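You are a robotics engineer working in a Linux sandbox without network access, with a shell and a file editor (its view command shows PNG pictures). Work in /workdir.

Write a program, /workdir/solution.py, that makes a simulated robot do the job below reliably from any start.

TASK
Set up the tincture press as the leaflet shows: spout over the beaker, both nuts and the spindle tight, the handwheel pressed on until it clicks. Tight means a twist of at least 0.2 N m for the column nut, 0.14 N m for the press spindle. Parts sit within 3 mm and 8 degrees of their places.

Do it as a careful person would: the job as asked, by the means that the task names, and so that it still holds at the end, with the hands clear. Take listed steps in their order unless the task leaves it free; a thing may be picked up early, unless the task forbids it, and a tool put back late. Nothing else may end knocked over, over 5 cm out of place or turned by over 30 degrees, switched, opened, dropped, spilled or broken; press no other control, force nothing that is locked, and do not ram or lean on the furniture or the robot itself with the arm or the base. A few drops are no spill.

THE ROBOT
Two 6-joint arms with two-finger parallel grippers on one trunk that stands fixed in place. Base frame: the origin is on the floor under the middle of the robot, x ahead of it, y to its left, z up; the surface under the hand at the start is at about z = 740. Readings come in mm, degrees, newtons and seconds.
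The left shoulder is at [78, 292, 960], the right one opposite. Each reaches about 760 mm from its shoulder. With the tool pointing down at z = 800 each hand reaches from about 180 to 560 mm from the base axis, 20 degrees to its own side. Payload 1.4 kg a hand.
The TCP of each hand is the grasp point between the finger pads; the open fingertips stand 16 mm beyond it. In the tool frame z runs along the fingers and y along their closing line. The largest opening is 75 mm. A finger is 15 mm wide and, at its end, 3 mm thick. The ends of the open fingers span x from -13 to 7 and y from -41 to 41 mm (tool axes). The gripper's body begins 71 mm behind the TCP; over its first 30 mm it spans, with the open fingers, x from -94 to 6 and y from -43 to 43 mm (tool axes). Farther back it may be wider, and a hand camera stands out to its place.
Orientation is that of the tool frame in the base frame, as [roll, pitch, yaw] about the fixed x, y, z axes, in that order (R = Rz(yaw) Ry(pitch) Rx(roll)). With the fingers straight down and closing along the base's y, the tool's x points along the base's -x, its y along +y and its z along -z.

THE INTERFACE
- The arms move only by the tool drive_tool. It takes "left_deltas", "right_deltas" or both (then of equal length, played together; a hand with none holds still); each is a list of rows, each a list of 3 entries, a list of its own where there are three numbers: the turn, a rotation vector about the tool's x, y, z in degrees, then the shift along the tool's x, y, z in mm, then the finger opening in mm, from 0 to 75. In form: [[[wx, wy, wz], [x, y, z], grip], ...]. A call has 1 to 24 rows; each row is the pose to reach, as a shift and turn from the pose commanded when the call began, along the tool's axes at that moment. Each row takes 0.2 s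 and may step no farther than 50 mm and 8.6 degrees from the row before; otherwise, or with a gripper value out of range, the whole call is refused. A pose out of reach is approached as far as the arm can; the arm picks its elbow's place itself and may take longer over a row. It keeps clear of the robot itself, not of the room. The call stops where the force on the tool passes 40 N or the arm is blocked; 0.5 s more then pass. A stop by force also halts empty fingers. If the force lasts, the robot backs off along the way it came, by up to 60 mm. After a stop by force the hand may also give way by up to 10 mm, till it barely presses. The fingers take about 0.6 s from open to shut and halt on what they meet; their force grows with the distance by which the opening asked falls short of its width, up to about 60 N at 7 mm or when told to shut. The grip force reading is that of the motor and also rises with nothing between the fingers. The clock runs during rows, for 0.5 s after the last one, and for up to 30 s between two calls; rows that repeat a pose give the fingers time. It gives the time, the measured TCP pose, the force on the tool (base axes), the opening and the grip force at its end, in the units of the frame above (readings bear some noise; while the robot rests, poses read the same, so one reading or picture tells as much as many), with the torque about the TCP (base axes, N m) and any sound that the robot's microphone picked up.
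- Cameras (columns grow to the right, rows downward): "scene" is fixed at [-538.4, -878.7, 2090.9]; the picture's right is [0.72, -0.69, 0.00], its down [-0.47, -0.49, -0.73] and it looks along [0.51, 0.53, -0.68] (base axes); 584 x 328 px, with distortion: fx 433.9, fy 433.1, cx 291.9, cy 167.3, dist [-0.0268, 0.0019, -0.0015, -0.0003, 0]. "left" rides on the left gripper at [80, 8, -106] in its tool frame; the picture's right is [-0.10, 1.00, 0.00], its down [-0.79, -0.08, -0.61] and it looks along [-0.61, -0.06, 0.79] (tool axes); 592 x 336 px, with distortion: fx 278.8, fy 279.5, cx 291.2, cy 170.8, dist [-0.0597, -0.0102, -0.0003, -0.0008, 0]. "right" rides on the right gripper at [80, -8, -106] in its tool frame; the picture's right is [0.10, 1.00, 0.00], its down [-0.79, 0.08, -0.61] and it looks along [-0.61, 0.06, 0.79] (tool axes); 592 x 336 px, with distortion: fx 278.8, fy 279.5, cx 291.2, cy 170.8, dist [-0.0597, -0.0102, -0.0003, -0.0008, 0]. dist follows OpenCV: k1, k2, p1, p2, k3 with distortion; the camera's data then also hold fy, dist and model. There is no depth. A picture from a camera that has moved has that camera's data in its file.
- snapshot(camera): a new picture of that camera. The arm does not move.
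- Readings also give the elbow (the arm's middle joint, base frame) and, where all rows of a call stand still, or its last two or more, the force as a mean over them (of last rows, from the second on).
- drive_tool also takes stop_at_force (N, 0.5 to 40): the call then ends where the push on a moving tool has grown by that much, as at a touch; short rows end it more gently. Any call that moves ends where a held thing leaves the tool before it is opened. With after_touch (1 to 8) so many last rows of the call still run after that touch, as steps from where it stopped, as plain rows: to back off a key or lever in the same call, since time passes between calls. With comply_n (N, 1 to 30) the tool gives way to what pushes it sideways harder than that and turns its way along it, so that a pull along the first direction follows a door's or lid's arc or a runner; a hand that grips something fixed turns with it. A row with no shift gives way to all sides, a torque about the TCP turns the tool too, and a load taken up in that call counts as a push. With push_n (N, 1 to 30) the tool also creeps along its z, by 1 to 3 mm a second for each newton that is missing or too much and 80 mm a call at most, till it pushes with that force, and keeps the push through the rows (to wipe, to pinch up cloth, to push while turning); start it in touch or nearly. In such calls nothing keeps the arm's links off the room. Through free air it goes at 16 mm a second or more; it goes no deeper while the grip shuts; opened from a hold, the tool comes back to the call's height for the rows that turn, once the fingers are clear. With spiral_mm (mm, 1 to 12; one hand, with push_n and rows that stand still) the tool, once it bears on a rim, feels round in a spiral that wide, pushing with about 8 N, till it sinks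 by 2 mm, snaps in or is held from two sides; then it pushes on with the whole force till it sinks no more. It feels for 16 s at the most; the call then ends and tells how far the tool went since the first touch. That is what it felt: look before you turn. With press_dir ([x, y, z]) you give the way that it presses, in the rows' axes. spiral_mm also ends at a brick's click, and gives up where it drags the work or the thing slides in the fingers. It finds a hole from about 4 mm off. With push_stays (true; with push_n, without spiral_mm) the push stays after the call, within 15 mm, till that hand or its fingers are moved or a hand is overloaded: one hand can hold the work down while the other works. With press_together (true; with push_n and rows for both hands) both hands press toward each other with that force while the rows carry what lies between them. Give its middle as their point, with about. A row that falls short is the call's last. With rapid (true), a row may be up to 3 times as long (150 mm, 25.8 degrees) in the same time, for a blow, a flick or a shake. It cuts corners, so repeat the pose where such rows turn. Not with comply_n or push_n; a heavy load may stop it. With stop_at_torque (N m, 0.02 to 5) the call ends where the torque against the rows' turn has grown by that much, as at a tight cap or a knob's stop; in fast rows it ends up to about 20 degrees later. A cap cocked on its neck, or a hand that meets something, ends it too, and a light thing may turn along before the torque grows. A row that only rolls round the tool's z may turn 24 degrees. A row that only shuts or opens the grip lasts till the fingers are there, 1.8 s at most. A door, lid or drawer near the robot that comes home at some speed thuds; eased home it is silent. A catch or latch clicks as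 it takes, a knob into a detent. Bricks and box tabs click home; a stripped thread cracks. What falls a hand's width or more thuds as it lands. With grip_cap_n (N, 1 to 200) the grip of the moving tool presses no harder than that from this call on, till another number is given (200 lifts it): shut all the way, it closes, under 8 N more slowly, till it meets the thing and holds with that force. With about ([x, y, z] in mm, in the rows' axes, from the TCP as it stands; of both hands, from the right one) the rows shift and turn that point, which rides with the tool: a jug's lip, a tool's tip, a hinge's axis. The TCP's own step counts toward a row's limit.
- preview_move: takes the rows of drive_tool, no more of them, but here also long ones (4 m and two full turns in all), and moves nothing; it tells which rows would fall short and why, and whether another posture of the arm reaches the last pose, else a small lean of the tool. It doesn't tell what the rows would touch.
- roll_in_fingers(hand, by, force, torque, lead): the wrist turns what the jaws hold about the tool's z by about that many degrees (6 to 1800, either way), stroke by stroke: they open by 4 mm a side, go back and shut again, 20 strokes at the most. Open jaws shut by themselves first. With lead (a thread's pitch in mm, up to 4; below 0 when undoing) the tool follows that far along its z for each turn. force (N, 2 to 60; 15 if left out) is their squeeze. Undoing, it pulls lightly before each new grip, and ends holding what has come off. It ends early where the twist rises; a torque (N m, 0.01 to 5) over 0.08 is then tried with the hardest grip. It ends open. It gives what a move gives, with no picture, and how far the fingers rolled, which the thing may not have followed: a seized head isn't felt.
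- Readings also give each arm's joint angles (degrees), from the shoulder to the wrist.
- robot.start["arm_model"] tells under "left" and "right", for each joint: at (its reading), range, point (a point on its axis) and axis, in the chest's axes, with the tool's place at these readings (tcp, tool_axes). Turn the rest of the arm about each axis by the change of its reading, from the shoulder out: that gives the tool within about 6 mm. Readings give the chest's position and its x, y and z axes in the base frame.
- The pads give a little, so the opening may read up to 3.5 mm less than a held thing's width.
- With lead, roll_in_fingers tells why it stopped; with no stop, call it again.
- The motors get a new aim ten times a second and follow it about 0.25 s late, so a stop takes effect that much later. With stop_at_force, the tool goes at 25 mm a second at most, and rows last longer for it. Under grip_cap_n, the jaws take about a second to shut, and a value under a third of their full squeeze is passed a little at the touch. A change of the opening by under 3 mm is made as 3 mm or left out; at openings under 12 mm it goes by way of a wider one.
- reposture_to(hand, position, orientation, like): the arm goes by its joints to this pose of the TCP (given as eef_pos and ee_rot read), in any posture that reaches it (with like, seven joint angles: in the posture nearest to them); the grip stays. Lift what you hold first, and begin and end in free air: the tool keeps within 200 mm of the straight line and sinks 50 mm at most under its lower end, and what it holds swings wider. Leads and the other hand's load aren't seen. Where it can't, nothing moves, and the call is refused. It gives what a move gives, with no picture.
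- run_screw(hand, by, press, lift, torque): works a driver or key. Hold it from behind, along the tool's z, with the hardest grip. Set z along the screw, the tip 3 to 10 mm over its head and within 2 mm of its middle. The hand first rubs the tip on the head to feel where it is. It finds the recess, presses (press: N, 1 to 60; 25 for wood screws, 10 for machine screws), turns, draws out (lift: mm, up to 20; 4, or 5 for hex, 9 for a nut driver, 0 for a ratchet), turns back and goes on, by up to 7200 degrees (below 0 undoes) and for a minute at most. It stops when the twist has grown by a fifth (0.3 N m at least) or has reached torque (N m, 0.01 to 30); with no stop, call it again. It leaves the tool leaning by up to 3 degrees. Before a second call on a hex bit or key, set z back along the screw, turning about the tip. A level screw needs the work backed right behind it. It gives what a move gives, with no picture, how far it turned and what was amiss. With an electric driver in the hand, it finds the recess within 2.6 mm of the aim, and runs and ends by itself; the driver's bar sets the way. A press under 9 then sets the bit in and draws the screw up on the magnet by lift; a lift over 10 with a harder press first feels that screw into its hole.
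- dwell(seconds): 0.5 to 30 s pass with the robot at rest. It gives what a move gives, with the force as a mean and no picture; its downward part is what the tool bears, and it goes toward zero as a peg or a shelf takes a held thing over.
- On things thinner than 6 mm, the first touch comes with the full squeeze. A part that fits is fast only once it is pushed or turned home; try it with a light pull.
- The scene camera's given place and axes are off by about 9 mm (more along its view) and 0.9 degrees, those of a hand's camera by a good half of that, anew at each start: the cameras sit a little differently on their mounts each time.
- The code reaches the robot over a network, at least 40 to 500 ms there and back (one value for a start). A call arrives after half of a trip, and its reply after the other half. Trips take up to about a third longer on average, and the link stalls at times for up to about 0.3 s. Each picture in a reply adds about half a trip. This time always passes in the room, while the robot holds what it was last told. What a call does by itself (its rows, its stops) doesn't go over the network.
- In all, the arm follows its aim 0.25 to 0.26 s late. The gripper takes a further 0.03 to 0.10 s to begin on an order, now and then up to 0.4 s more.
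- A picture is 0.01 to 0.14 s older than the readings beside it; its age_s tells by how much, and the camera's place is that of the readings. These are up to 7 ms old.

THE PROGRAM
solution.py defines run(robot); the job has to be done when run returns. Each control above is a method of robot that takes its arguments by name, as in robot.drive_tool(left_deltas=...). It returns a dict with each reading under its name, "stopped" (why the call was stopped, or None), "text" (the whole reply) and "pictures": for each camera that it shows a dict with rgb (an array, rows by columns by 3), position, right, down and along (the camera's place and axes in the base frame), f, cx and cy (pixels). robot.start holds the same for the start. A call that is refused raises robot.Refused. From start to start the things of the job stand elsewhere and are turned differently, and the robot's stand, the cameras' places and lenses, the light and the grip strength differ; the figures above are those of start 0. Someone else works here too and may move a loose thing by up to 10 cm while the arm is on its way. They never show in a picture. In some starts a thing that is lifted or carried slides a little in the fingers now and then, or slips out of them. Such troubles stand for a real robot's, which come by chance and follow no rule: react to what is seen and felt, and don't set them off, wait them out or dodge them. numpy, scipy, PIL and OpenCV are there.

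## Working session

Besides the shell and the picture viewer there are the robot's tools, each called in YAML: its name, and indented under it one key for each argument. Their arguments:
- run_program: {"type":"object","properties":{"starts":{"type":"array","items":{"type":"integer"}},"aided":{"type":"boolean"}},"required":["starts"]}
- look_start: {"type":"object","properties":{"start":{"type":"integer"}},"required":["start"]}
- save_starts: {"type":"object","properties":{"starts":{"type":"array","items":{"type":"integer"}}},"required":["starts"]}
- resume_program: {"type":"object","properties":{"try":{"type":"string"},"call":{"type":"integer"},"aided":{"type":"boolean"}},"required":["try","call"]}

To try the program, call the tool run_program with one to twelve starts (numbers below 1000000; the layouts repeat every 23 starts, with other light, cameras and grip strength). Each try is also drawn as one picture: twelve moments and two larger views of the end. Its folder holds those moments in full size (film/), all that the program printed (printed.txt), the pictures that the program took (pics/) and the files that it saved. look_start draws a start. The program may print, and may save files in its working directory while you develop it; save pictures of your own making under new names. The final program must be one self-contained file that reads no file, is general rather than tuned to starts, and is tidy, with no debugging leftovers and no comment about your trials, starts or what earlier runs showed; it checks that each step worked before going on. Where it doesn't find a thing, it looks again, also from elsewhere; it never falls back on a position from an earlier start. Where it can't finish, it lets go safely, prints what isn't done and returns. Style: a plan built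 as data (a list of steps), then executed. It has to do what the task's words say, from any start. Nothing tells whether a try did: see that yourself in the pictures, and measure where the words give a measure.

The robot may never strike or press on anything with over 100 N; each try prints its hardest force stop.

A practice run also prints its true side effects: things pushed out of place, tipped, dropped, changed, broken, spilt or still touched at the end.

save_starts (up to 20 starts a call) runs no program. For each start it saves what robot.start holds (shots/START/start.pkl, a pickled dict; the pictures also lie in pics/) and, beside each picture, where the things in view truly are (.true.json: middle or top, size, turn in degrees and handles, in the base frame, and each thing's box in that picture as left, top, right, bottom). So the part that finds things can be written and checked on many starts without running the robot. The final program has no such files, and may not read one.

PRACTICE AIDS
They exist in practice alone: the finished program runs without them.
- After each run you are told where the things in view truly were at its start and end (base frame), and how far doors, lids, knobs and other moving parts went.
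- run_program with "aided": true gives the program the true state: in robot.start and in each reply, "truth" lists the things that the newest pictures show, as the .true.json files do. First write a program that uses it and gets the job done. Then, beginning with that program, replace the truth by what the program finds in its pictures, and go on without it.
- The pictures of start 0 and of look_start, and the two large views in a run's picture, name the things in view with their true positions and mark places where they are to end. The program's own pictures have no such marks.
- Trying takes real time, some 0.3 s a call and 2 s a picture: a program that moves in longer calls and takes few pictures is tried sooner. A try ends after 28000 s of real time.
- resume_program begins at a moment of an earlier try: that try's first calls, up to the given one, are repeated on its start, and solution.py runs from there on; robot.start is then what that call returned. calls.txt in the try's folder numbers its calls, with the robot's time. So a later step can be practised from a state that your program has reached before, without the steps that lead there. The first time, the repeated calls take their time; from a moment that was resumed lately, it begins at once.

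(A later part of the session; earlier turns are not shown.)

```bash
cd /workdir; cat src/c_vision.py src/d_belief.py
```

```text
# ---------------------------------------------------------------- pictures

def picture_pose(picture):
    return pose(np.c_[picture["right"], picture["down"], picture["along"]], picture["position"])


def screw_motion(x):
    return pose(rot(x[3:]), x[:3])


@dataclass(eq=False)
class Stance:
    """An arm at rest: its joints as read, and by how much they truly differ just now."""
    arm: object
    joints: np.ndarray
    opening: float
    play: np.ndarray = field(default_factory=lambda: np.zeros(6))

    def nudge(self, step):
        self.play = self.play + step

    def true_joints(self):
        return self.joints + self.arm.offset + self.play

    def tool(self):
        return forward(self.arm.side, self.true_joints())

    def hulls(self):
        """Convex pieces of the arm's links and of its hand, in the base frame."""
        points, _, tool = chain(self.arm.side, self.true_joints())
        cube = grid(*[(-1.0, 1.0)] * 3)
        links = [np.vstack([a + cube * r, b + cube * r]) for a, b, r in zip(points[1:4], points[2:5], (56, 44, 36))]
        own = gripper_hulls(self.arm.side, self.opening) + [grid([-94, 6], [-48, 48], [-170, -71]),
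                                                            grid([0, 95], [-22, 22], [-130, -92])]
        return links, [apply(tool, hull) for hull in own]


@dataclass(eq=False)
class Mount:
    """A camera's pose on its gripper."""
    local: np.ndarray

    def nudge(self, step):
        self.local = self.local @ screw_motion(step)


@dataclass(eq=False)
class Thing:
    """A part. `local` is its pose on its parent: the table (None), another thing, or an arm."""
    kind: str
    local: np.ndarray
    parent: object = None
    support: float = 0.0

    def nudge(self, step):
        self.local = self.local @ pose(p=self.shape.middle) @ screw_motion(step) @ pose(p=-self.shape.middle)

    @property
    def shape(self):
        return SHAPES[self.kind]

    @property
    def pose(self):
        return self.local if self.parent is None else self.parent.pose @ self.local

    @property
    def position(self):
        return self.pose[:3, 3]

    @property
    def middle(self):
        return apply(self.pose, self.shape.middle)


class View:
    """A picture from a hand's camera."""

    def __init__(self, picture, stance):
        self.stance, self.arm, self.rgb = stance, stance.arm, picture["rgb"]
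        self.image = cv2.GaussianBlur(self.rgb.astype(np.float32), (0, 0), 0.6)
        self.focal = np.array([picture["f"], picture.get("fy", picture["f"])])
        self.centre = np.array([picture["cx"], picture["cy"]])
        self.lens = picture.get("dist", [0.0] * 5)
        self.size = np.array(self.rgb.shape[1::-1])
        self.covered = np.zeros(self.rgb.shape[:2], np.uint8)
        self.edge_maps = {}

    def camera(self):
        return self.stance.tool() @ self.arm.mount.local

    def project(self, points):
        """Pixels of points given in the camera's frame."""
        z = np.maximum(points[..., 2], 1.0)
        x, y = points[..., 0] / z, points[..., 1] / z
        r = np.minimum(x * x + y * y, 2.4)
        k1, k2, p1, p2, k3 = self.lens
        gain = 1 + r * (k1 + r * (k2 + r * k3))
        return np.stack([x * gain + 2 * p1 * x * y + p2 * (r + 2 * x * x),
                         y * gain + p1 * (r + 2 * y * y) + 2 * p2 * x * y], -1) * self.focal + self.centre

    def pixels(self, points):
        return self.project(apply(inverse(self.camera()), points))

    def cover_robot(self, other):
        """Marks what the gripper and the arms hide."""
        self.covered[:] = 0
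        to_camera = inverse(self.camera())
        hulls = [apply(self.stance.tool(), hull) for hull in gripper_hulls(self.arm.side, self.stance.opening)]
        hulls += self.stance.hulls()[0][:1] + sum(other.hulls(), [])
        hulls += [grid([100, 162], [y, y + 50], [850, 895]) for y in range(-450, 450, 50)]
        for hull in hulls:
            points = apply(to_camera, hull)
            if points[:, 2].max() > 10:
                points[:, 2] = np.maximum(points[:, 2], 10)
                corners = np.clip(self.project(points), -5000, 5000).round().astype(np.int32)
                cv2.fillConvexPoly(self.covered, cv2.convexHull(corners), 1)
        self.covered = cv2.dilate(self.covered, np.ones((7, 7), np.uint8))

    def index(self, uv):
        ij = np.clip(uv + 0.5, 0, self.size - 1).astype(int)
        return ij[..., 1], ij[..., 0]

    def shows(self, uv):
        return (uv > 3).all(-1) & (uv < self.size - 4).all(-1) & (self.covered[self.index(uv)] == 0)

    def sample(self, uv, image=None):
        image = self.image if image is None else image
        found = cv2.remap(image, uv.reshape(len(uv), -1, 2).astype(np.float32), None, cv2.INTER_LINEAR,
                          borderMode=cv2.BORDER_REPLICATE)
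        return found.reshape(uv.shape[:-1] + image.shape[2:])

    def linearise(self, to_camera, points, directions):
        """Pixels of edge points, the edges' normals, and how the pixels move with the points."""
        local = apply(to_camera, points)
        uv = self.project(local)
        moves = (self.project(local[:, None] + 0.05 * to_camera[:3, :3].T) - uv[:, None]) / 0.05
        along = unit(np.einsum("nik,ni->nk", moves, directions))
        return uv, along[:, ::-1] * [1, -1], moves

    def find_edges(self, uv, normals, wire, reach):
        """How far along its normal each edge lies from where it is expected, and how clear it is."""
        steps = np.arange(-reach - 2, reach + 2.01, 0.5)
        along = normals[:, ::-1] * [1, -1]
        profile = self.sample(uv[:, None, None] + steps[:, None, None] * normals[:, None, None]
                              + np.array([-1.5, 0, 1.5])[:, None] * along[:, None, None]).mean(2)
        step_edge = norm(profile[:, 5:-3] - profile[:, 3:-5])
        line = 0.6 * norm(profile[:, 4:-4] - (profile[:, 8:] + profile[:, :-8]) / 2)
        strength, steps = np.where(wire[:, None], line, step_edge), steps[4:-4]
        peak = np.zeros(strength.shape, bool)
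        peak[:, 1:-1] = (strength[:, 1:-1] >= strength[:, :-2]) & (strength[:, 1:-1] > strength[:, 2:])
        best = np.clip((np.sqrt(strength) * peak * np.exp(-(steps / reach) ** 2)).argmax(1), 1, len(steps) - 2)
        rows = np.arange(len(best))
        a, b, c = strength[rows, best - 1], strength[rows, best], strength[rows, best + 1]
        shift = steps[best] + 0.25 * (a - c) / np.minimum(a - 2 * b + c, -1e-6) * peak[rows, best]
        return shift, np.clip((b / (3 + 0.05 * profile.mean((1, 2))) - 0.7) / 1.5, 0, 1) * peak[rows, best]

    def edge_score(self, uv, normals, blur):
        """How much the picture looks like an edge with that normal near those pixels, up to 1."""
        if blur not in self.edge_maps:
            smooth = cv2.GaussianBlur(self.image, (0, 0), 0.7)
            level = 8 * (2 + 0.04 * cv2.GaussianBlur(smooth.mean(2), (0, 0), 3))
            gx, gy = cv2.Sobel(smooth, -1, 1, 0), cv2.Sobel(smooth, -1, 0, 1)
            xx, xy, yy = ((a * b).sum(2) / level ** 2 for a, b in ((gx, gx), (gx, gy), (gy, gy)))
            power = [xx * c * c + 2 * xy * c * s + yy * s * s for c, s, _ in heading(np.arange(8) * 22.5).tolist()]
            maps = np.array([p / (1 + p) for p in power], np.float32)
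            maps = (maps - 0.8 * np.roll(maps, 4, 0)) * (self.covered == 0)
            maps = np.array([cv2.GaussianBlur(m, (0, 0), blur) for m in maps])
            maps[:, [0, -1]] = maps[:, :, [0, -1]] = 0
            self.edge_maps[blur] = (maps * 120).astype(np.int8)
        sector = np.round(np.arctan2(normals[..., 1], normals[..., 0]) * 8 / math.pi).astype(int) % 8
        return self.edge_maps[blur][(sector, *self.index(uv))] / np.float32(120)

    def outline(self, thing, others=()):
        """The edges of a thing that this view should show, in the thing's own frame."""
        camera, T = self.camera(), thing.pose
        eye = camera[:3, 3]
        points, directions, wire = thing.shape.outline(apply(inverse(T), eye))
        world = apply(T, points)
        local = apply(inverse(camera), world)
        seen = (local[:, 2] > 30) & self.shows(self.project(local))
        sight = thing.middle - eye
        for other in [thing] + [other for other in others if other is not thing]:
            to_other = other.middle - eye
            aside = norm(to_other - sight * np.clip(to_other @ sight / (sight @ sight), 0, 1))
            if seen.any() and aside < thing.shape.radius + other.shape.radius:
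                to_local = inverse(other.pose)
                seen[seen] = ~other.shape.hides(apply(to_local, eye), apply(to_local, world[seen]))
        return points[seen], directions[seen], wire[seen]


def find_mount(views, nominal):
    """Where the camera truly sits on the gripper, from the outline of the fingers."""
    side = views[0].arm.side
    mirror = [1, SIGN[side], 1]

    def finger_points(view):
        lines = [(line.reshape(2, 3) + [0, np.sign(line[4]) * view.stance.opening / 2, 0]) * mirror
                 for line in FINGER_EDGES]
        return (np.concatenate(c) for c in zip(*[segment(a, b, norm(b - a) / 14.5) for a, b in lines]))

    def mount(x):
        return pose(rot(x[3:]) @ nominal[:3, :3], nominal[:3, 3] + x[:3])

    shifts = grid(span(14, 1), span(10, 1), span(14, 1))
    score = np.zeros(len(shifts))
    for view in views[:3]:
        points, directions = (column[::2] for column in finger_points(view))
        normals = view.linearise(inverse(nominal), points, directions)[1]
        uv = view.project(apply(inverse(nominal), points - shifts[:, None]))
        grey = np.log(view.image.mean(2) + 15)
        contrast = view.sample(uv + 2 * normals, grey) - view.sample(uv - 2 * normals, grey)
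        score += np.clip(contrast * SIGN[side] * np.repeat(FINGER_DARK_SIDE, 7), -0.6, 0.6).mean(1)
    x = np.r_[shifts[score.argmax()], 0, 0, 0]
    prior = np.array([5, 4, 5, 0.3, 0.3, 0.3]) ** -2.0
    for reach in (4, 3, 2, 2, 2):
        H, b = np.diag(prior), -prior * x
        for view in views:
            points, directions = finger_points(view)
            uv, normals, moves = view.linearise(inverse(mount(x)), points, directions)
            shift, clear = view.find_edges(uv, normals, np.zeros(len(uv), bool), reach)
            slope = np.einsum("nik,nk->ni", moves, normals)
            J = -np.c_[slope, np.radians(np.cross(points - mount(x)[:3, 3], slope))]
            weight = clear * view.shows(uv) / (1 + (shift / (0.2 * reach)) ** 2) * 8 / len(views)
            H, b = H + J.T @ (J * weight[:, None]), b + J.T @ (weight * shift)
        x = x + np.linalg.solve(H, b)
    return mount(x)


# ---------------------------------------------------------------- what is known, and how well

PLAY = np.array([0.22, 0.2, 0.25, 0.3, 0.35, 0.25])
ON_TABLE = np.array([1, 1, 0.03, 0.03, 0.03, 1])


def offset_prior(side):
    """The joints' true angles differ from the readings in ways that turn the hand more than they shift it."""
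    q = np.array([0.0, 16, 82, 82, 90, 0])
    J = twists(side, q, forward(side, q)[:3, 3]) / np.array([3, 3, 3, 2, 1.7, 3])[:, None]
    return inverse(J.T @ J)


def frame_twists(T, origin, about):
    """Per mm and degree along a frame's own axes: the shift of a point riding on it, and its turn."""
    R = T[:3, :3]
    return np.block([[R, np.radians(np.cross(R.T, about - origin)).T], [0 * R, R]])


class Belief:
    """A Kalman filter over the arms' errors and the things' poses, with six unknowns for each."""

    def __init__(self):
        self.keys, self.P, self.things = [], np.zeros((0, 0)), []

    def block(self, key):
        first = 6 * self.keys.index(key)
        return slice(first, first + 6)

    def reset(self, key, spread):
        """Starts afresh on a key, with a covariance or six standard deviations."""
        self.forget(key)
        self.keys.append(key)
        self.P = block_diag(self.P, spread if np.ndim(spread) == 2 else np.diag(np.square(spread)))

    def forget(self, key):
        if key in self.keys:
            self.P = np.delete(np.delete(self.P, self.block(key), 0), self.block(key), 1)
            self.keys.remove(key)

    def loosen(self, key, spread, kept=1.0):
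        block = self.block(key)
        self.P[block] *= kept
        self.P[:, block] *= kept
        self.P[block, block] += np.diag(np.square(spread))

    def follow(self, old, new):
        """The play in an arm's joints changes as it moves."""
        moved = norm(new.joints - old.joints)
        kept = math.exp(-moved / 60) * (1 - 0.3 * min(moved, 1))
        new.play = old.play * kept
        self.keys[self.keys.index(old)] = new
        self.loosen(new, PLAY * math.sqrt(1 - kept ** 2), kept)

    def put(self, thing, parent, local, spread):
        thing.parent, thing.local = parent, local
        self.reset(thing, spread)
        if thing not in self.things:
            self.things.append(thing)

    def nudge(self, step):
        for key, part in zip(self.keys, step.reshape(-1, 6)):
            key.nudge(part)

    def influence(self, owner, about):
        """How each unknown shifts and turns a thing, a view or a stance at a point."""
        M = np.zeros((6, len(self.P)))
        if isinstance(owner, Thing):
            M[:, self.block(owner)] = frame_twists(owner.pose, owner.middle, about)
            M += self.influence(getattr(owner.parent, "stance", owner.parent), about)
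        elif isinstance(owner, View):
            M[:, self.block(owner.arm.mount)] = frame_twists(owner.camera(), owner.camera()[:3, 3], about)
            M += self.influence(owner.stance, about)
        elif owner is not None:
            M[:, self.block(owner)] = M[:, self.block(owner.arm)] = twists(owner.arm.side, owner.true_joints(), about)
        return M

    def relation(self, view, thing):
        return self.influence(thing, thing.middle) - self.influence(view, thing.middle)

    def seek(self, view, thing, budget):
        """The likeliest change of the unknowns that brings the thing's outline near edges, and its score."""
        points, directions, _ = view.outline(thing, self.things)
        if len(points) < 12:
            return 0.0, np.zeros(len(self.P))
        M = self.relation(view, thing)[:3]
        variances, axes = np.linalg.eigh(M @ self.P @ M.T + 0.01 * np.eye(3))
        T, every = thing.pose, 1 + len(points) // 120
        uv, normals, moves = view.linearise(inverse(view.camera()), apply(T, points[::every]),
                                            directions[::every] @ T[:3, :3].T)
        sigmas = np.sqrt(variances + 0.3)
        reach = 4 * sigmas * np.sqrt(np.square(np.einsum("nik,nk->ni", moves, normals) @ axes).mean(0))
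        step = max(1.0, (np.prod(np.maximum(2 * reach, 1)) / budget) ** (1 / 3))
        trials = grid(*[span(4, 4 * step / r) for r in reach])
        shifts = (trials * sigmas) @ axes.T
        score = view.edge_score(uv + np.tensordot(shifts, moves, (1, 1)), normals, 1.0 if step < 1.6 else 2.0).mean(1)
        score *= 1 - 0.012 * np.square(trials).sum(1)
        return score.max(), self.P @ M.T @ (axes @ (axes.T @ shifts[score.argmax()] / variances))

    def match(self, views, thing, needed=0.4, guesses=None):
        """Lays the thing's outline on the pictures' edges. Keeps the result only where enough of it is met."""
        before, thing.support = thing.local, 0.0
        view = max(views, key=lambda view: len(view.outline(thing, self.things)[0])) if views[1:] else views[0]
        tried = []
        for thing.local in [before] if guesses is None else guesses:
            tried.append((*self.seek(view, thing, 10000 if guesses is None else 2500), thing.local))
        score, x, thing.local = max(tried, key=lambda entry: entry[0])
        if score <= 0:
            thing.local = before
            return False
        self.nudge(x)
        for k, reach in enumerate((4, 3, 2, 2, 2)):
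            if k in (0, 2):
                outlines = [(view, *view.outline(thing, self.things)) for view in views]
            H, b, met, total = 0 * self.P, 0 * x, 0, 0
            for view, points, directions, wire in outlines:
                if len(points) >= 8:
                    H6, b6, count = self.evidence(view, thing, points, directions, wire, reach)
                    M = self.relation(view, thing)
                    H, b, met, total = H + M.T @ H6 @ M, b + M.T @ b6, met + count, total + len(points)
            P = np.linalg.solve(np.eye(len(x)) + self.P @ H, self.P)
            step = P @ (b + H @ x) - x
            self.nudge(step)
            x += step
        thing.support = met / max(total, 20)
        if thing.support < needed:
            self.nudge(-x)
            thing.local = before
            return False
        self.P = (P + P.T) / 2
        return True

    @staticmethod
    def evidence(view, thing, points, directions, wire, reach):
        """What a picture's edges say about a shift and turn of the thing, allowing for flaws of its model."""
        T, about, camera = thing.pose, thing.middle, view.camera()
        world = apply(T, points)
        uv, normals, moves = view.linearise(inverse(camera), world, directions @ T[:3, :3].T)
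        shift, clear = view.find_edges(uv, normals, wire, reach)
        slope = np.einsum("nik,nk->ni", moves, normals)
        J = np.c_[slope, np.radians(np.cross(world - about, slope))]
        weight = clear / (1 + (shift / (0.3 * reach)) ** 2) * 3 / math.sqrt(1 + len(points) / 60)
        H, b = J.T @ (J * weight[:, None]), J.T @ (weight * shift)
        sight = about - camera[:3, 3]
        blur = 0.1 + 0.0004 * norm(sight)
        flaws = block_diag(blur ** 2 * (np.eye(3) + np.outer(sight, sight) / thing.shape.radius ** 2 / 2),
                           (40 * blur / thing.shape.radius) ** 2 * np.eye(3))
        damping = inverse(np.eye(6) + H @ flaws)
        return damping @ H, damping @ b, np.count_nonzero((clear > 0.2) & (np.abs(shift) < 1.2))
```

```bash
cd /workdir; cat src/e_arms.py src/f_planning.py
```

```text
# ---------------------------------------------------------------- the arms

STICTION = np.array([0.5, 1.2, 1.05, 1.15, 0.78, 0.72])
DRAG = np.array([0.25, 0.7, 0.65, 0.7, 0.5, 0.5])
STIFFNESS = np.radians([80.0, 80, 80, 10, 10, 10])
ROWS = 24


class Setback(Exception):
    """A step did not turn out as meant."""


def read_joints(reply, side):
    R = Rotation.from_euler("xyz", reply[side + "_ee_rot"], degrees=True).as_matrix()
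    return solve(side, pose(R, reply[side + "_eef_pos"]))


def row_length(A, B, shift, turn):
    angle = np.degrees(np.arccos(np.clip(((A[..., :3, :3] * B[..., :3, :3]).sum((-1, -2)) - 1) / 2, -1, 1)))
    return np.maximum(norm(A[..., :3, 3] - B[..., :3, 3]) / shift, angle / turn)


class Arm:
    """One arm. Poses given to it are true ones; it allows for its joints' offsets and friction."""

    def __init__(self, robot, side, belief):
        self.robot, self.side, self.belief = robot, side, belief
        self.offset, self.sag = np.zeros(6), np.array([0, 0.15, 0.15, 0, 0, 0])
        self.stance = Stance(self, read_joints(robot.start, side), robot.start[side + "_opening"])
        self.aim, self.grip = self.stance.joints, 75.0
        self.nominal = inverse(self.stance.tool()) @ picture_pose(robot.start["pictures"][side])
        self.mount = Mount(self.nominal)
        self.other = self.held = None
        belief.reset(self, offset_prior(side))
        belief.reset(self.stance, PLAY)
        belief.reset(self.mount, (0.5, 0.5, 0.7, 0.3, 0.3, 0.3))

    def nudge(self, step):
        self.offset = self.offset + step

    @property
    def pose(self):
        return self.stance.tool()

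    @property
    def joints(self):
        return self.stance.joints

    @property
    def opening(self):
        return self.stance.opening

    def take_in(self, reply):
        old, self.stance = self.stance, Stance(self, read_joints(reply, self.side), reply[self.side + "_opening"])
        self.belief.follow(old, self.stance)

    def joints_for(self, T):
        q = solve(self.side, T)
        if np.min(slack(q)) < -5:
            raise Setback("a pose is out of reach")
        return q - self.offset - self.stance.play

    def regain(self, q):
        """Gives the arm a known aim."""
        T = forward(self.side, q)
        self.take_in(self.robot.reposture_to(
            hand=self.side, position=T[:3, 3].tolist(),
            orientation=Rotation.from_matrix(T[:3, :3]).as_euler("xyz", degrees=True).tolist()))
        self.aim = q

    def pace(self, waypoints, shift=45.0, turn=8.0):
        """Joint angles row by row along waypoints, easing in and out."""
        fine = np.vstack([waypoints[0]] + [np.linspace(a, b, 2 + int(np.abs(b - a).max() / 3))[1:]
                                           for a, b in zip(waypoints, waypoints[1:])])
        poses = forward(self.side, fine)
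        covered = np.r_[0, np.cumsum(row_length(poses[:-1], poses[1:], shift, turn) + 1e-6)]
        steps = np.ones(math.ceil(covered[-1]) + (covered[-1] > 2))
        if covered[-1] > 2:
            steps[[0, -1]] = 0.5
        marks = np.cumsum(steps) / steps.sum() * covered[-1]
        return list(np.array([np.interp(marks, covered, column) for column in fine.T]).T)

    def line(self, poses, shift=20.0, turn=8.0):
        """Rows that take the tool along straight lines through the poses."""
        path = [self.pose]
        for B in poses:
            A, n = path[-1], 1 + int(row_length(path[-1], B, 15, 4))
            path += [between(A, B, (k + 1) / n) for k in range(n)]
        return self.pace(self.joints_for(np.array(path)), shift, turn)

    def led(self, rows):
        """Rows whose aims lead each moving joint by its friction."""
        rates = np.diff([self.joints] + rows, axis=0)
        return [q - self.sag + DRAG * np.clip(rate / 0.15, -1, 1) for q, rate in zip(rows, rates)]

    def shaken(self, q, size=1.6, rows=12):
        """Rows that shake the joints less and less, so that friction holds none of them off its aim."""
        swings = np.linspace(size, 0.7, rows) * np.cos(np.arange(rows) * math.pi / 2)
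        return [q - self.sag + k * STICTION * [1, 1, -1, 1, 1, 1] for k in np.r_[swings, 0]]

    def strain(self, about, force=(0, 0, 0), torque=(0, 0, 0)):
        """How far the aim must lie beyond the soft joints for the tool to give a force (N) and torque (N m)."""
        J = twists(self.side, self.stance.true_joints(), about)
        return (np.degrees(J[:3]).T @ force / 1000 + J[3:].T @ torque) / STIFFNESS

    def wrench(self, about):
        """The force and torque that the tool gives, from how far the joints lag."""
        J = twists(self.side, self.stance.true_joints(), about)
        return np.linalg.solve(np.vstack([np.degrees(J[:3]) / 1000, J[3:]]).T,
                               (self.aim + self.sag - self.joints) * STIFFNESS)

    def run(self, rows, grips=None, **options):
        """Plays rows of joint angles, with an opening for each or one for all."""
        return drive({self: (rows, grips)}, **options)

    def glide(self, *poses, speed=20.0, grip=None):
        rows = self.led(self.line(poses, speed))
        return self.run(rows + rows[-1:], grip)

    def settle(self, *poses, speed=20.0, size=1.6, grip=None):
        """Goes to a pose in free air as exactly as the arm can."""
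        rows = self.line(poses, speed)
        self.run(self.led(rows) + self.shaken(rows[-1], size), grip)

    def jaws(self, opening, rows=4, **options):
        return self.run([self.aim] * rows, opening, **options)

    def look(self):
        picture = self.robot.snapshot(camera=self.side)["pictures"][self.side]
        self.stance.joints = solve(self.side, picture_pose(picture) @ inverse(self.nominal))
        view = View(picture, self.stance)
        view.cover_robot(self.other.stance)
        return view


def drive(moves, **options):
    """Plays rows for one arm or both. Returns the replies' text."""
    plans = {}
    for arm, (rows, grips) in moves.items():
        grips = np.broadcast_to(arm.grip if grips is None else grips, len(rows))
        plan, last = [], arm.aim
        for q, grip in zip(rows, grips):
            q = np.clip(q, LOW + 0.3, HIGH - 0.3)
            n = max(1, math.ceil(row_length(forward(arm.side, last), forward(arm.side, q), 49, 8.5)))
            n += n > 1
            plan += [(last + (q - last) * (k + 1) / n, float(np.clip(grip, 0, 75))) for k in range(n)]
            last = q
        plans[arm] = plan
    count = max(map(len, plans.values()))
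    text = ""
    for first in range(0, count, ROWS):
        deltas = {}
        for arm, plan in plans.items():
            part = (plan + plan[-1:] * (count - len(plan)))[first:first + ROWS]
            back = inverse(forward(arm.side, arm.aim))
            steps = [(back @ forward(arm.side, q), grip) for q, grip in part]
            deltas[arm.side + "_deltas"] = [[rotvec(D[:3, :3]).tolist(), D[:3, 3].tolist(), grip] for D, grip in steps]
            arm.aim, arm.grip = part[-1]
        reply = arm.robot.drive_tool(**deltas, **options)
        text += reply["text"]
        for arm in plans:
            arm.take_in(reply)
        if reply["stopped"]:
            for arm in plans:
                arm.aim = arm.joints
            raise Setback(reply["stopped"])
    return text


# ---------------------------------------------------------------- grips and free paths

ANY_TURN = np.arange(0, 360, 7.5)
FINGER_CORNERS = np.array([[7.0, 0, 16], [-8, 0, 16], [-29, 0, -10]])
PITCHES = np.arange(-20.0, 61, 5)


def pinch(tip_height, depth, pitches=PITCHES, at=(0.0, 0.0), yaw=0.0):
    """Hand poses with the pads on a vertical line, `depth` from their ends, and the tips at a height."""
    hands = hand_pose(np.zeros(3), yaw, pitches)
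    pads = np.c_[np.clip(pitches / 10, -3, 3) - 0.5, 0 * pitches, 0 * pitches + 16 - depth]
    places = np.r_[at, 0] - np.einsum("nij,nj->ni", hands[:, :3, :3], pads)
    places[:, 2] = tip_height - apply(hands, FINGER_CORNERS)[..., 2].min(1)
    return shifted(hands, places)


@dataclass
class Handling:
    """How a kind of part is held: hand poses in its frame, and the turns that leave it looking the same."""
    grips: np.ndarray
    width: float
    force: float = 30.0
    turns: tuple = tuple(ANY_TURN)
    gap: float = 20.0
    release: float = 10.0
    resting: np.ndarray = field(default_factory=pose)


HANDLING = {
    "beaker": Handling(pinch(18, 8), 40, force=12),
    "pan": Handling(np.vstack([pinch(7, 6, PITCHES[::2], 37.3 * heading(a)[:2], a + way)
                               for a in range(-45, 226, 15) for way in (90, -90)]), 1.5, turns=(0,), gap=22, release=13),
    "plate": Handling(pinch(2.5, 4), 53, gap=18, release=5),
    "basket": Handling(pinch(45, 8), 58, force=20, gap=17),
    "herb": Handling(pinch(32, 6), 48, force=6),
    "piston": Handling(pinch(15, 6), 21.6),
    "block": Handling(pinch(6, 7), 44),
    "bar": Handling(np.vstack([pinch(3, 6, at=(x, 0)) for x in (0, 22, -22, 40, -40)]), 30, force=60, turns=(0, 180)),
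    "nut": Handling(pinch(3, 5), 28, force=60),
    "spindle": Handling(hand_pose(np.zeros(3), 0, np.arange(30.0, 121, 5)) @ pose(p=[0, 0, -8]) + 0.0, 26, force=60,
                        resting=pose(rot_y(-83), [0, 0, 6.5]) @ pose(rot_z(180))),
    "wheel": Handling(pinch(4, 6), 58, force=60, gap=17),
}
HANDLING["spindle"].grips[:, 2, 3] += 65.5


def backed_off(T, by):
    """Hand poses drawn back and up, so that what was between the fingers stays in view."""
    return shifted(T, by * unit(0.5 * UP - T[..., :3, 2]))


class Room:
    """Judges postures and paths by their distance from the things, the table and the robot itself."""

    def __init__(self, things):
        self.things, self.beyond = things, None

    def mark_free(self):
        """Unknown furniture may stand anywhere but between the robot and the parts."""
        unknown = np.ones((200, 200), np.uint8)
        for thing in self.things:
            points = apply(thing.pose, thing.shape.skin)[:, :2]
            for side in SIGN if abs(thing.position[1]) < 150 else ["left" if thing.position[1] > 0 else "right"]:
                corners = np.vstack([points, shoulder(side)[:2], [0, 0]])
                cv2.fillConvexPoly(unknown, cv2.convexHull((corners[:, ::-1] / 10 + [100, 50]).astype(np.int32)), 0)
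        self.beyond = 10 * cv2.distanceTransform(unknown, cv2.DIST_L2, 3)

    def outside(self, points):
        cells = np.clip(points[..., :2] / 10 + [50, 100], 0, 199).astype(int)
        return self.beyond[cells[..., 0], cells[..., 1]]

    @staticmethod
    def gaps(points, radii, shape, T):
        """Per posture, the least distance of the balls from a shape."""
        near = norm(points - apply(T, shape.middle)) - radii < shape.radius + 40
        found = np.full(near.shape, 40.0)
        found[near] = shape.distance(apply(inverse(T), points[near])) - np.broadcast_to(radii, near.shape)[near]
        return found.min(-1)

    def clearances(self, side, q, opening, skip=(), load=None):
        """Per posture: the distances from the table, from unknown furniture, the platform and each thing."""
        points, radii = arm_balls(side, q, opening)
        if load is not None:
            points = np.concatenate([points, apply(forward(side, q), load)], -2)
            radii = np.r_[radii, np.zeros(len(load))]
        points, height = points.astype(np.float32), points[..., 2] - radii - TABLE
        room = np.maximum(70 + 0.45 * height - self.outside(points) - radii, height - 280)
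        return np.stack([height.min(-1), room.min(-1), self.gaps(points[:, 6:], radii[6:], PLATFORM, pose()) - 8]
                        + [self.gaps(points, radii, thing.shape, thing.pose)
                           for thing in self.things if thing not in skip and not isinstance(thing.parent, Arm)], -1)

    def costs(self, side, stages, skip=()):
        """How awkward each candidate is. A stage is the candidates' hand poses, an opening and what is carried."""
        shape = stages[0][0].shape[:-2]
        postures = [solve(side, hands).reshape(-1, 6) for hands, _ in stages]
        least = np.min([slack(q) for q in postures], 0)
        costs = np.where(least > 4, 3 * np.exp(-least / 6) + ((postures[0][:, 4] - 90) / 70) ** 2, np.inf)
        open_ones = np.flatnonzero(np.isfinite(costs))
        for part in np.array_split(open_ones, 1 + len(open_ones) // 300) if len(open_ones) else ():
            gaps = np.min([self.clearances(side, q[part], opening, skip) for q, (_, opening) in zip(postures, stages)], 0)
            costs[part] += 2 * np.exp(-np.maximum(gaps[:, 2:], 0) / 6).sum(1) + np.maximum(-gaps[:, 1], 0) / 15
            costs[part[(gaps[:, 0] < 0.5) | (gaps[:, 2:].min(1) < 0.5)]] = np.inf
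        return costs.reshape(shape)

    def table_costs(self, side, thing, places, grips):
        """For each place and grip: taking the thing from the table or setting it down."""
        hands, handling = places[:, None] @ grips, HANDLING[thing.kind]
        opening = min(75, handling.width + handling.gap)
        return self.costs(side, [(T, opening) for T in (hands, raised(hands, 20), backed_off(hands, 35),
                                                        backed_off(hands, 70))], [thing])

    def seat_costs(self, side, thing, seats, grips, rise):
        """For each seat and grip: lowering the thing from `rise` above it and drawing the hand back."""
        hands, handling = seats[:, None] @ grips, HANDLING[thing.kind]
        opening = min(75, handling.width + handling.release)
        stages = (hands, raised(hands, rise), backed_off(hands, 15), backed_off(hands, 30))
        return self.costs(side, [(T, opening) for T in stages], [thing])

    def margins(self, arm, q, opening):
        load = None if arm.held is None else apply(arm.held.local, arm.held.shape.skin)
        gaps = self.clearances(arm.side, q, opening, load=load)
        gaps[:, 1] += 40
        own, radii = arm_balls(arm.side, q, opening)
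        other, other_radii = arm_balls(arm.other.side, arm.other.stance.true_joints(), arm.other.opening)
        big, other_big = radii > 5, other_radii > 5
        apart = norm(own[:, big, None] - other[other_big]) - radii[big, None] - other_radii[other_big]
        return np.minimum(gaps.min(1), apart.min((1, 2)) - 15)

    def route(self, arm, goal, opening):
        """The shortest of some paths through the joints' space that keeps clear of everything."""
        start = arm.stance.true_joints()
        ends = forward(arm.side, np.array([start, goal]))[:, :3, 3]
        at_ends = np.minimum(self.margins(arm, np.array([start, goal]), opening), 30)
        lifts = np.array([[0, a, b, -a - b, 0, 0] for a, b in (
            (0, 0), (-8, 4), (-12, 0), (-18, 10), (-22, 0), (0, -14), (-12, -14), (-32, 22), (-35, 5), (-55, 30),
            (-55, 10), (-25, -20), (-75, 40))])
        nodes = [np.clip(q + lifts, LOW + 3, HIGH - 3) for q in (start, goal)]
        nodes[0][0], nodes[1][0] = start, goal

        @functools.lru_cache(maxsize=None)
        def shortfall(a, b):
            qa, qb = nodes[a[0]][a[1]], nodes[b[0]][b[1]]
            q = np.linspace(qa, qb, 2 + int(np.abs(qb - qa).max() / 2.5))
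            wanted = np.minimum((at_ends + 0.2 * norm(forward(arm.side, q)[:, None, :3, 3] - ends)).min(1), 33) - 4
            return (wanted - self.margins(arm, q, opening)).max()

        def waypoints(path):
            return [nodes[end][k] for end, k in path]

        def flaw(path):
            worst = 0.0
            for leg in (0, 2, 1):
                worst = max(worst, shortfall(path[leg], path[leg + 1]) if worst < 12 else 0)
            return worst

        paths = [((0, 0), (0, a), (1, b), (1, 0)) for a in range(len(lifts)) for b in range(len(lifts))]
        paths.sort(key=lambda path: norm(np.diff(waypoints(path), axis=0)).sum())
        best = next((path for path in paths if flaw(path) <= 0), None) or min(paths, key=flaw)
        if flaw(best) >= 12:
            raise Setback("no free path")
        return np.array(waypoints(best))
```

```bash
cd /workdir; cat src/g_worker.py dev/exp.py dev/x4.py
```

```text
# ---------------------------------------------------------------- looking, fetching, seating

def turns_of(thing):
    return pose(rot_z(np.array(HANDLING[thing.kind].turns, float)))


def best_of(costs):
    return np.unravel_index(costs.argmin(), costs.shape)


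class Worker:
    def __init__(self, robot):
        self.belief = Belief()
        self.things = self.belief.things
        self.room = Room(self.things)
        self.arms = [Arm(robot, side, self.belief) for side in SIGN]
        self.arms[0].other, self.arms[1].other = self.arms[::-1]

    def see(self, arms, *wanted, guesses=None):
        """Takes pictures and updates the wanted things, then whatever else shows well."""
        self.views = [arm.look() for arm in arms]
        found = [self.belief.match(self.views, thing, 0.35, guesses if thing is wanted[-1] else None) for thing in wanted]
        for thing in self.things:
            if thing not in wanted and min(norm(thing.middle - view.camera()[:3, 3]) for view in self.views) < 420:
                self.belief.match(self.views, thing, 0.6)
        return all(found)

    def travel(self, arm, goal, opening=None):
        """Takes the arm to a pose or a posture along a free path."""
        q = solve(arm.side, goal) if goal.ndim == 2 else goal
        path = self.room.route(arm, q, arm.opening if opening is None else max(opening, arm.opening))
        rows = arm.led(arm.pace(path - arm.offset - arm.stance.play))
        arm.run(rows + rows[-1:], opening)

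    def park(self, arm):
        q = np.array([-25.0, -22, 62, 86, 90, 0]) + [0, 0, 0, 0, 0, 0]
        q = solve(arm.side, hand_pose(shoulder(arm.side) + [190, 70 * SIGN[arm.side], 70], 20 * SIGN[arm.side], 10))
        if norm(q - arm.joints) > 15:
            self.travel(arm, q)

    def places_of(self, thing):
        return thing.pose @ (np.eye(4)[None] if thing.kind == "spindle" else turns_of(thing))

    def pick(self, arm, thing, grip):
        handling = HANDLING[thing.kind]
        self.park(arm.other)
        self.travel(arm, backed_off(thing.pose @ grip, 70), min(75, handling.width + handling.gap))
        self.belief.loosen(thing, 3 * ON_TABLE)
        if not self.see([arm], thing):
            raise Setback(f"the {thing.kind} is not where it was")
        arm.glide(backed_off(thing.pose @ grip, 22))
        self.see([arm], thing)
        arm.glide(thing.pose @ grip, speed=8)
        if norm(arm.pose[:3, 3] - (thing.pose @ grip)[:3, 3]) > 2:
            arm.settle(thing.pose @ grip)
        self.see([arm], thing)
        arm.jaws(0, 5, grip_cap_n=handling.force)
        local = inverse(arm.pose) @ thing.pose
        local[1, 3] = inverse(grip)[1, 3]
        self.belief.put(thing, arm, local, (1.5, 1.5, 1, 2, 2, 2))
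        arm.held = thing
        arm.glide(raised(arm.pose, 20), backed_off(raised(arm.pose, 20), 30), speed=15)
        swings = [inverse(arm.pose) @ turned(thing.pose, angle, arm.pose[:3, 3]) for angle in span(30, 5)]
        return self.see([arm], thing, guesses=swings if thing.kind == "pan" else None)

    def let_go(self, arm, parent, local, spread):
        thing, handling = arm.held, HANDLING[arm.held.kind]
        arm.jaws(min(75, handling.width + handling.release), 3)
        self.belief.put(thing, parent, local, spread)
        arm.held = None
        arm.glide(backed_off(arm.pose, 30), speed=10)

    def set_down(self, arm, place):
        thing = arm.held
        self.travel(arm, raised(place @ inverse(thing.local), 30))
        self.see([arm], thing)
        arm.settle(raised(place @ inverse(thing.local), -1), speed=8)
        T = thing.pose
        self.let_go(arm, None, pose(place[:3, :3], [*T[:2, 3], place[2, 3]]), 3 * ON_TABLE)
        self.see([arm], thing)

    def free_spots(self, thing):
        """Places on the table, known to be there, with room around them."""
        others = [t for t in self.things if t is not thing]
        hull = cv2.convexHull(np.array([t.position[:2] for t in self.things], np.float32))
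        spots = np.array([[x, y, TABLE + 5] for x, y in grid(np.arange(260.0, 620, 30), span(600, 30))
                          if cv2.pointPolygonTest(hull, (x, y), True) > -5])
        gap = np.min([t.shape.distance(apply(inverse(t.pose), spots)) for t in others], 0)
        gap -= norm(np.maximum(thing.shape.high, -thing.shape.low)[:2]) if thing.kind != "spindle" else 60
        far = np.max([norm(spots[:, :2] - shoulder(side)[:2]) for side in SIGN], 0)
        order = np.argsort(np.maximum(far, 430) - 4 * np.minimum(gap, 50))
        return [spots[k] for k in order if gap[k] > 8][:6]

    def fetch(self, thing, seats, rise):
        """Gets the thing into a hand that can seat it, by way of a free spot on the table where need be."""
        handling = HANDLING[thing.kind]
        grips = handling.grips
        for _ in range(3):
            places = self.places_of(thing)
            take = np.array([self.room.table_costs(arm.side, thing, places, grips) for arm in self.arms])
            give = np.array([self.room.seat_costs(arm.side, thing, seats, grips, rise).min(0) for arm in self.arms])
            costs, via = take + give[:, None], None
            if costs.min() > take.min() + give.min() + 1.5 or np.isinf(costs.min()):
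                for x, y, _ in self.free_spots(thing):
                    stops = on_table(x, y, np.arange(0, 360, 20.0)) @ handling.resting
                    there = np.array([self.room.table_costs(arm.side, thing, stops, grips) for arm in self.arms])
                    onward = there + (there + give[:, None]).min((0, 2))[:, None] + 1.5
                    if len(handling.turns) > 2 and thing.kind != "spindle":
                        onward = there + (there + give[:, None]).min() + 1.5
                    total = take + onward.min(1)[:, None]
                    if total.min() < costs.min():
                        a, _, g = best_of(total)
                        costs, via = total, stops[onward[a, :, g].argmin()]
            if np.isinf(costs.min()):
                raise Setback(f"no way to take the {thing.kind}")
            a, k, g = best_of(costs)
            arm, grip = self.arms[a], inverse(thing.pose) @ places[k] @ grips[g]
            self.pick(arm, thing, grip)
            if via is None:
                return arm
            self.set_down(arm, via @ inverse(grip @ inverse(grips[g])))
        raise Setback(f"could not bring the {thing.kind} within reach")


import pickle,traceback,time
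np.set_printoptions(precision=1,suppress=True,linewidth=200)
KIND={'press base':'base','small beaker':'beaker','drip pan':'pan','drain plate':'plate','press basket':'basket','herb bundle':'herb','press piston':'piston','pressure block':'block','crossbar':'bar','column nut':'nut','press spindle':'spindle','handwheel':'wheel','screw rest':'rest'}
OUT=open('notes.txt','w')
def note(*a): print(*a,file=OUT,flush=True)
class W: k=0;tag='';w=None
class Spy:
    def __init__(s,r): s.r=r;s.start=r.start;s.Refused=r.Refused;s.n=0;s.truth={};s.t=0;s.last=[];s.rep=r.start;s.see(r.start)
    def see(s,rep):
        tr=rep.get('truth') or []
        if isinstance(tr,dict):tr=tr.get('things',[])
        s.last=[t for t in tr if t['name'] in KIND] or s.last
        for t in tr:
            if t['name'] in KIND:s.truth[(t['name'],tuple(t['centre'][:2]))]=t
    def __getattr__(s,name):
        def f(**k):
            rep=getattr(s.r,name)(**k);s.n+=1;s.see(rep);s.t=rep.get('time_s',s.t)
            if name!='snapshot':s.rep=rep
            extra=[l for l in rep['text'].split('\n') if l and not l.startswith(('left','right','time_s','chest'))]
            if extra and name!='snapshot':note('  #',s.n,name,' | '.join(extra)[:400])
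            return rep
        return f
def true_things(tr):
    o=[]
    for t in tr:
        k=KIND[t['name']];x,y,z=t['centre'];yaw=t['yaw'];T=on_table(x,y,yaw)
        if k=='pan':T=T@pose(p=[0,11.6,0])
        if k=='spindle':T=pose(rot_z(yaw)@rot_y(-83),[x,y,751])@pose(rot_z(180),[0,0,-42.5])
        o.append(Thing(k,T))
    return o
def align(V,things):
    for a in {v.arm for v in V}:
        q0=np.array([0.,16,82,82,90,0]);B=np.linalg.inv(twists(a.side,q0,forward(a.side,q0)[:3,3]))
        G=grid([0],span(3,3),[0],span(4.5,.9),span(3.6,.9),span(9,1))@B.T;sc=np.zeros(len(G))
        for v in V:
            d=[(t.pose,*v.outline(t,things)) for t in things if v.arm is a]
            if not sum(len(x[1]) for x in d):continue
            P=np.vstack([apply(x[0],x[1]) for x in d]);D=np.vstack([x[2]@x[0][:3,:3].T for x in d]);k=1+len(P)//80;P=P[::k];D=D[::k];uv,n,m=v.linearise(inverse(v.camera()),P,D)
            pts,ax,_=chain(a.side,v.stance.true_joints());Jp=-np.radians(np.cross(ax[None],P[:,None]-pts[None]));Ju=np.einsum('nji,nik->njk',Jp,m)
            sc+=k*v.edge_score(uv+np.einsum('sj,njk->snk',G,Ju),n,2.5).sum(1)
        a.offset=a.offset+G[sc.argmax()]
def overlay(v,things,S=2,gam=.7):
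    im=cv2.resize((255*(v.rgb/255.)**gam).astype(np.uint8),None,fx=S,fy=S,interpolation=cv2.INTER_CUBIC)
    for t in things:
        P,D,w=v.outline(t,things)
        if not len(P):continue
        T=t.pose;uv,n,m=v.linearise(inverse(v.camera()),apply(T,P),D@T[:3,:3].T);d,c=v.find_edges(uv,n,w,2)
        for p,ok in zip(uv,(c>.2)&(np.abs(d)<1.2)):cv2.circle(im,tuple(((p+.5)*S-.5).round().astype(int).tolist()),1,(0,255,0) if ok else (255,0,0),-1)
    return im[::-1,::-1]
def keyname(k):
    w=W.w
    return None if k is None else ('t',w.things.index(k)) if isinstance(k,Thing) else ('a',k.side) if isinstance(k,Arm) else ('s',k.arm.side) if isinstance(k,Stance) else ('m',[a.side for a in w.arms if a.mount is k][0])
def keep(tag,views):
    w=W.w;n=W.r.n
    for v in views:cv2.imwrite(f'o{n:03d}_{tag}_{v.arm.side[0]}.jpg',overlay(v,w.things)[...,::-1])
    pickle.dump(dict(tag=tag,n=n,cams=[(v.arm.side,v.camera(),v.stance.joints) for v in views],arms={a.side:(a.offset,a.mount.local,a.nominal,a.stance.joints,a.stance.play,a.stance.opening,a.aim,a.grip,a.sag,keyname(a.held)) for a in w.arms},things=[(t.kind,t.local,keyname(t.parent),t.pose) for t in w.things],keys=[keyname(k) for k in w.belief.keys],P=w.belief.P,beyond=w.room.beyond.astype(np.float16),truth=W.r.last),open(f's{n:03d}.pkl','wb'))
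def tell(t):
    c=t.middle if t.kind!='pan' else apply(t.pose,[0,-11.6,11]);tr=sorted([x for x in W.r.last if KIND[x['name']]==t.kind],key=lambda x:norm(x['centre']-c))
    return f'{t.kind} s{t.support:.2f} '+(f"err{c-tr[0]['centre']} t{tilt_of(t.pose):.1f}/{tr[0]['tilt']}" if tr else '')
_see=Worker.see
def see(self,arms,*wanted,**k):
    r=_see(self,arms,*wanted,**k);keep(W.tag or 'see',self.views);note('see #',W.r.n,W.tag,arms[0].side[0],*[tell(t) for t in wanted]);return r
Worker.see=see
def setup(robot):
    W.r=r=Spy(robot);W.w=w=Worker(r);L,R=w.arms;V=[]
    for a in w.arms:
        p=a.pose[:3,3];p[2]=max(p[2],995);a.regain(solve(a.side,hand_pose(p,0,8 if p[2]<1010 else 15)))
    for pair in (((337,460,-30,0),(337,-140,-30,0)),((380,300,-35,3),(380,-380,-60,8)),((260,330,10,0),(280,-340,0,0)),((337,140,25,0),(337,-460,30,0))):
        drive({a:(a.pace(np.array([a.aim,q]))+[q],None) for a,(x,y,yaw,pit) in zip(w.arms,pair) for q in [solve(a.side,hand_pose([x,y,1000],yaw,pit))]})
        V+=[L.look(),R.look()]
    for a in w.arms:a.mount.local=find_mount([v for v in V if v.arm is a],a.nominal)
    for i,v in enumerate(V):v.cover_robot(V[i^1].stance)
    for t in true_things(r.truth.values()):w.belief.put(t,None,t.local,2*ON_TABLE)
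    align(V,w.things);B=w.belief
    for v in V[:-2]:B.reset(v.stance,PLAY)
    for a in w.arms:B.reset(a,.1*offset_prior(a.side))
    for rep in range(2):
        for t in sorted(w.things,key=lambda t:-t.shape.radius):B.match(V,t)
    for v in V[:-2]:B.forget(v.stance)
    for a in w.arms:B.P[B.block(a),B.block(a)]+=.3*offset_prior(a.side)*0+np.eye(6)*.1
    w.room.mark_free();note('offsets',L.offset,R.offset,*[tell(t) for t in w.things]);keep('survey',V[-2:])
    return w
def restore(robot,path):
    d=pickle.load(open(path,'rb'));W.r=r=Spy(robot);r.n=d['n'];W.w=w=Worker.__new__(Worker);w.belief=B=Belief();w.things=B.things;w.room=Room(w.things);w.room.beyond=d['beyond'].astype(np.float32);w.arms=[];K={None:None}
    w.things+=[Thing(k,l) for k,l,o,_ in d['things']]
    for i,t in enumerate(w.things):K['t',i]=t
    for h in SIGN:
        a=Arm.__new__(Arm);a.robot=r;a.side=h;a.belief=B;a.offset,m,a.nominal,j,play,op,a.aim,a.grip,a.sag,held=d['arms'][h];a.mount=Mount(m);a.stance=Stance(a,j,op,play);a.held=K[held];w.arms.append(a);K['a',h]=a;K['s',h]=a.stance;K['m',h]=a.mount
    w.arms[0].other,w.arms[1].other=w.arms[::-1]
    for t,x in zip(w.things,d['things']):t.parent=K[x[2]]
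    B.keys=[K[k] for k in d['keys']];B.P=d['P'];return w
def get(k,i=0): return [t for t in W.w.things if t.kind==k][i]
def st(a,tag,T=None):
    rep=W.r.rep;note(' ',tag,'#',W.r.n,'t',W.r.t,a.side[0],'at',a.pose[:3,3],'' if T is None else f'err {a.pose[:3,3]-T[:3,3]}','defl',a.aim+a.sag-a.joints,'W',a.wrench(a.pose[:3,3]).round(2).tolist(),'open',a.stance.opening,rep[a.side+'_grasp_force'])
def guard(f):
    def run(robot):
        try:f(robot)
        except Exception:note(traceback.format_exc());print('EXC')
    return run
_drive=drive;LOG=open('drives.pkl','wb')
def drive(moves,**k):
    pre={a:(a.joints,a.aim) for a in moves}
    try:return _drive(moves,**k)
    finally:
        for a in moves:pickle.dump(dict(n=W.r.n,side=a.side,before=pre[a],rows=np.array(moves[a][0]),after=a.joints,held=a.held and a.held.kind,by=traceback.extract_stack()[-3].name),LOG);LOG.flush()
def rel(t,seat):
    D=inverse(seat)@t.pose;return D[:3,3],rotvec(D[:3,:3])
def tr(k): return [(x['centre'],x['yaw'],x['tilt']) for x in W.r.last if KIND[x['name']]==k]
def lower(w,arm,t,seat,entry,near,to=0):
    base=get('base');goal=lambda h:raised(base.pose@seat,h)@inverse(t.local)
    w.travel(arm,goal(entry+10));w.see([arm],base,*near,t);note('  rel',*rel(t,base.pose@seat))
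    for k in range(4):
        arm.settle(goal(entry+3),speed=8);w.see([arm],base,*near,t);e=rel(t,base.pose@seat);note('  rel',*e)
        if norm(e[0][:2])<.9:break
    arm.settle(goal(to),speed=3,size=1.2);st(arm,'down');w.see([arm],base,*near,t);note('  rel',*rel(t,base.pose@seat),tr(t.kind))
def press(w,arm,t,seat,F,near,size=1.6):
    base=get('base');q=arm.joints_for(base.pose@seat@inverse(t.local))+arm.strain(t.position,(0,0,-F))
    arm.run([q]+arm.shaken(q,size));st(arm,f'press{F}');w.see([arm],base,*near,t);note('  rel',*rel(t,base.pose@seat),tr(t.kind))
def sweep(w,arm,t,seat,grip,rise):
    c=w.room.seat_costs(arm.side,t,seat@turns_of(t),grip[None],rise)[:,0];ok=c<c.min()+2;i=j=c.argmin()
    while ok[(i-1)%48] and j-i<16:i-=1
    while ok[(j+1)%48] and j-i<16:j+=1
    return i*7.5,j*7.5
def screw(w,arm,t,seat,lo,hi,near,strokes,F=3):
    base=get('base');grip=inverse(t.local);h=HANDLING[t.kind];z=(inverse(base.pose@seat)@t.pose)[2,3];tight=0
    for k in range(strokes):
        hand=lambda a:base.pose@raised(seat,z)@pose(rot_z(a))@grip
        rows=arm.line([hand(a) for a in np.linspace(hi,lo,9)[1:]],turn=6);axis=(base.pose@raised(seat,z))[:3,3]+8*UP
        rows=[q+arm.strain(axis,(0,0,-F)) for q in arm.led(rows)];arm.run(rows+rows[-1:]);lag=rotvec(arm.pose[:3,:3]@hand(lo)[:3,:3].T)[2];wr=arm.wrench(axis)
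        arm.run([arm.joints-arm.sag]*2)
        arm.jaws(h.width+12,3);w.belief.put(t,base,raised(seat,z),(1,1,2,2,2,1));arm.held=None
        arm.glide(*[hand(a) for a in np.linspace(lo,hi,9)[1:]]);w.see([arm],base,*near,t);e=rel(t,base.pose@seat);z=e[0][2]
        note(f'  stroke {k} lag {lag:.1f} W',wr,'rel',*e,tr(t.kind));tight+=lag>2.2
        if tight>1:break
        arm.settle(hand(hi));arm.jaws(0,3)
    if arm.opening<h.width+3:arm.jaws(h.width+12,3)
    arm.glide(backed_off(arm.pose,30),speed=10)
@guard
def run(robot):
    w=setup(robot);base=get('base');t=bar=get('bar');W.tag='bar';seat=pose(p=(0,22,178.5));seats=base.pose@seat@turns_of(t)
    arm=w.fetch(t,seats,36);note('  in hand',t.local[:3,3],'pitch',180-tilt_of(arm.pose))
    c=w.room.seat_costs(arm.side,t,seats,inverse(t.local)[None],36)[:,0];seat=seat@turns_of(t)[c.argmin()]
    lower(w,arm,t,seat,26.5,[],20);press(w,arm,t,raised(seat,18),3,[]);arm.glide(base.pose@seat@inverse(t.local),speed=3);press(w,arm,t,seat,4,[])
    w.let_go(arm,base,inverse(base.pose)@t.pose,(2,2,2,2,2,2));w.see([arm],base,t);note('  placed',*rel(t,base.pose@seat),tr('bar'))
    nuts=sorted([x for x in w.things if x.kind=='nut'],key=lambda x:x.position[0])
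    for t,p,entry,n in ((nuts[0],(72,22,196.3),9,14),(get('spindle'),(0,22,168),33,30)):
        W.tag=t.kind;seat=pose(p=p);arm=w.fetch(t,base.pose@seat@turns_of(t),entry+10);note('  in hand',t.local[:3,3],tilt_of(inverse(t.local)))
        lo,hi=sweep(w,arm,t,base.pose@seat,inverse(t.local),entry+10);note('  sweep',lo,hi);S=seat@pose(rot_z(hi))
        lower(w,arm,t,S,entry,[bar],entry-4)
        if t.kind=='spindle':arm.glide(base.pose@raised(S,14)@inverse(t.local),speed=3)
        press(w,arm,t,raised(S,max(0,rel(t,base.pose@S)[0][2]-1) if t.kind=='nut' else 13),3,[bar]);screw(w,arm,t,seat,lo,hi,[bar],n)
    w.park(arm)
```

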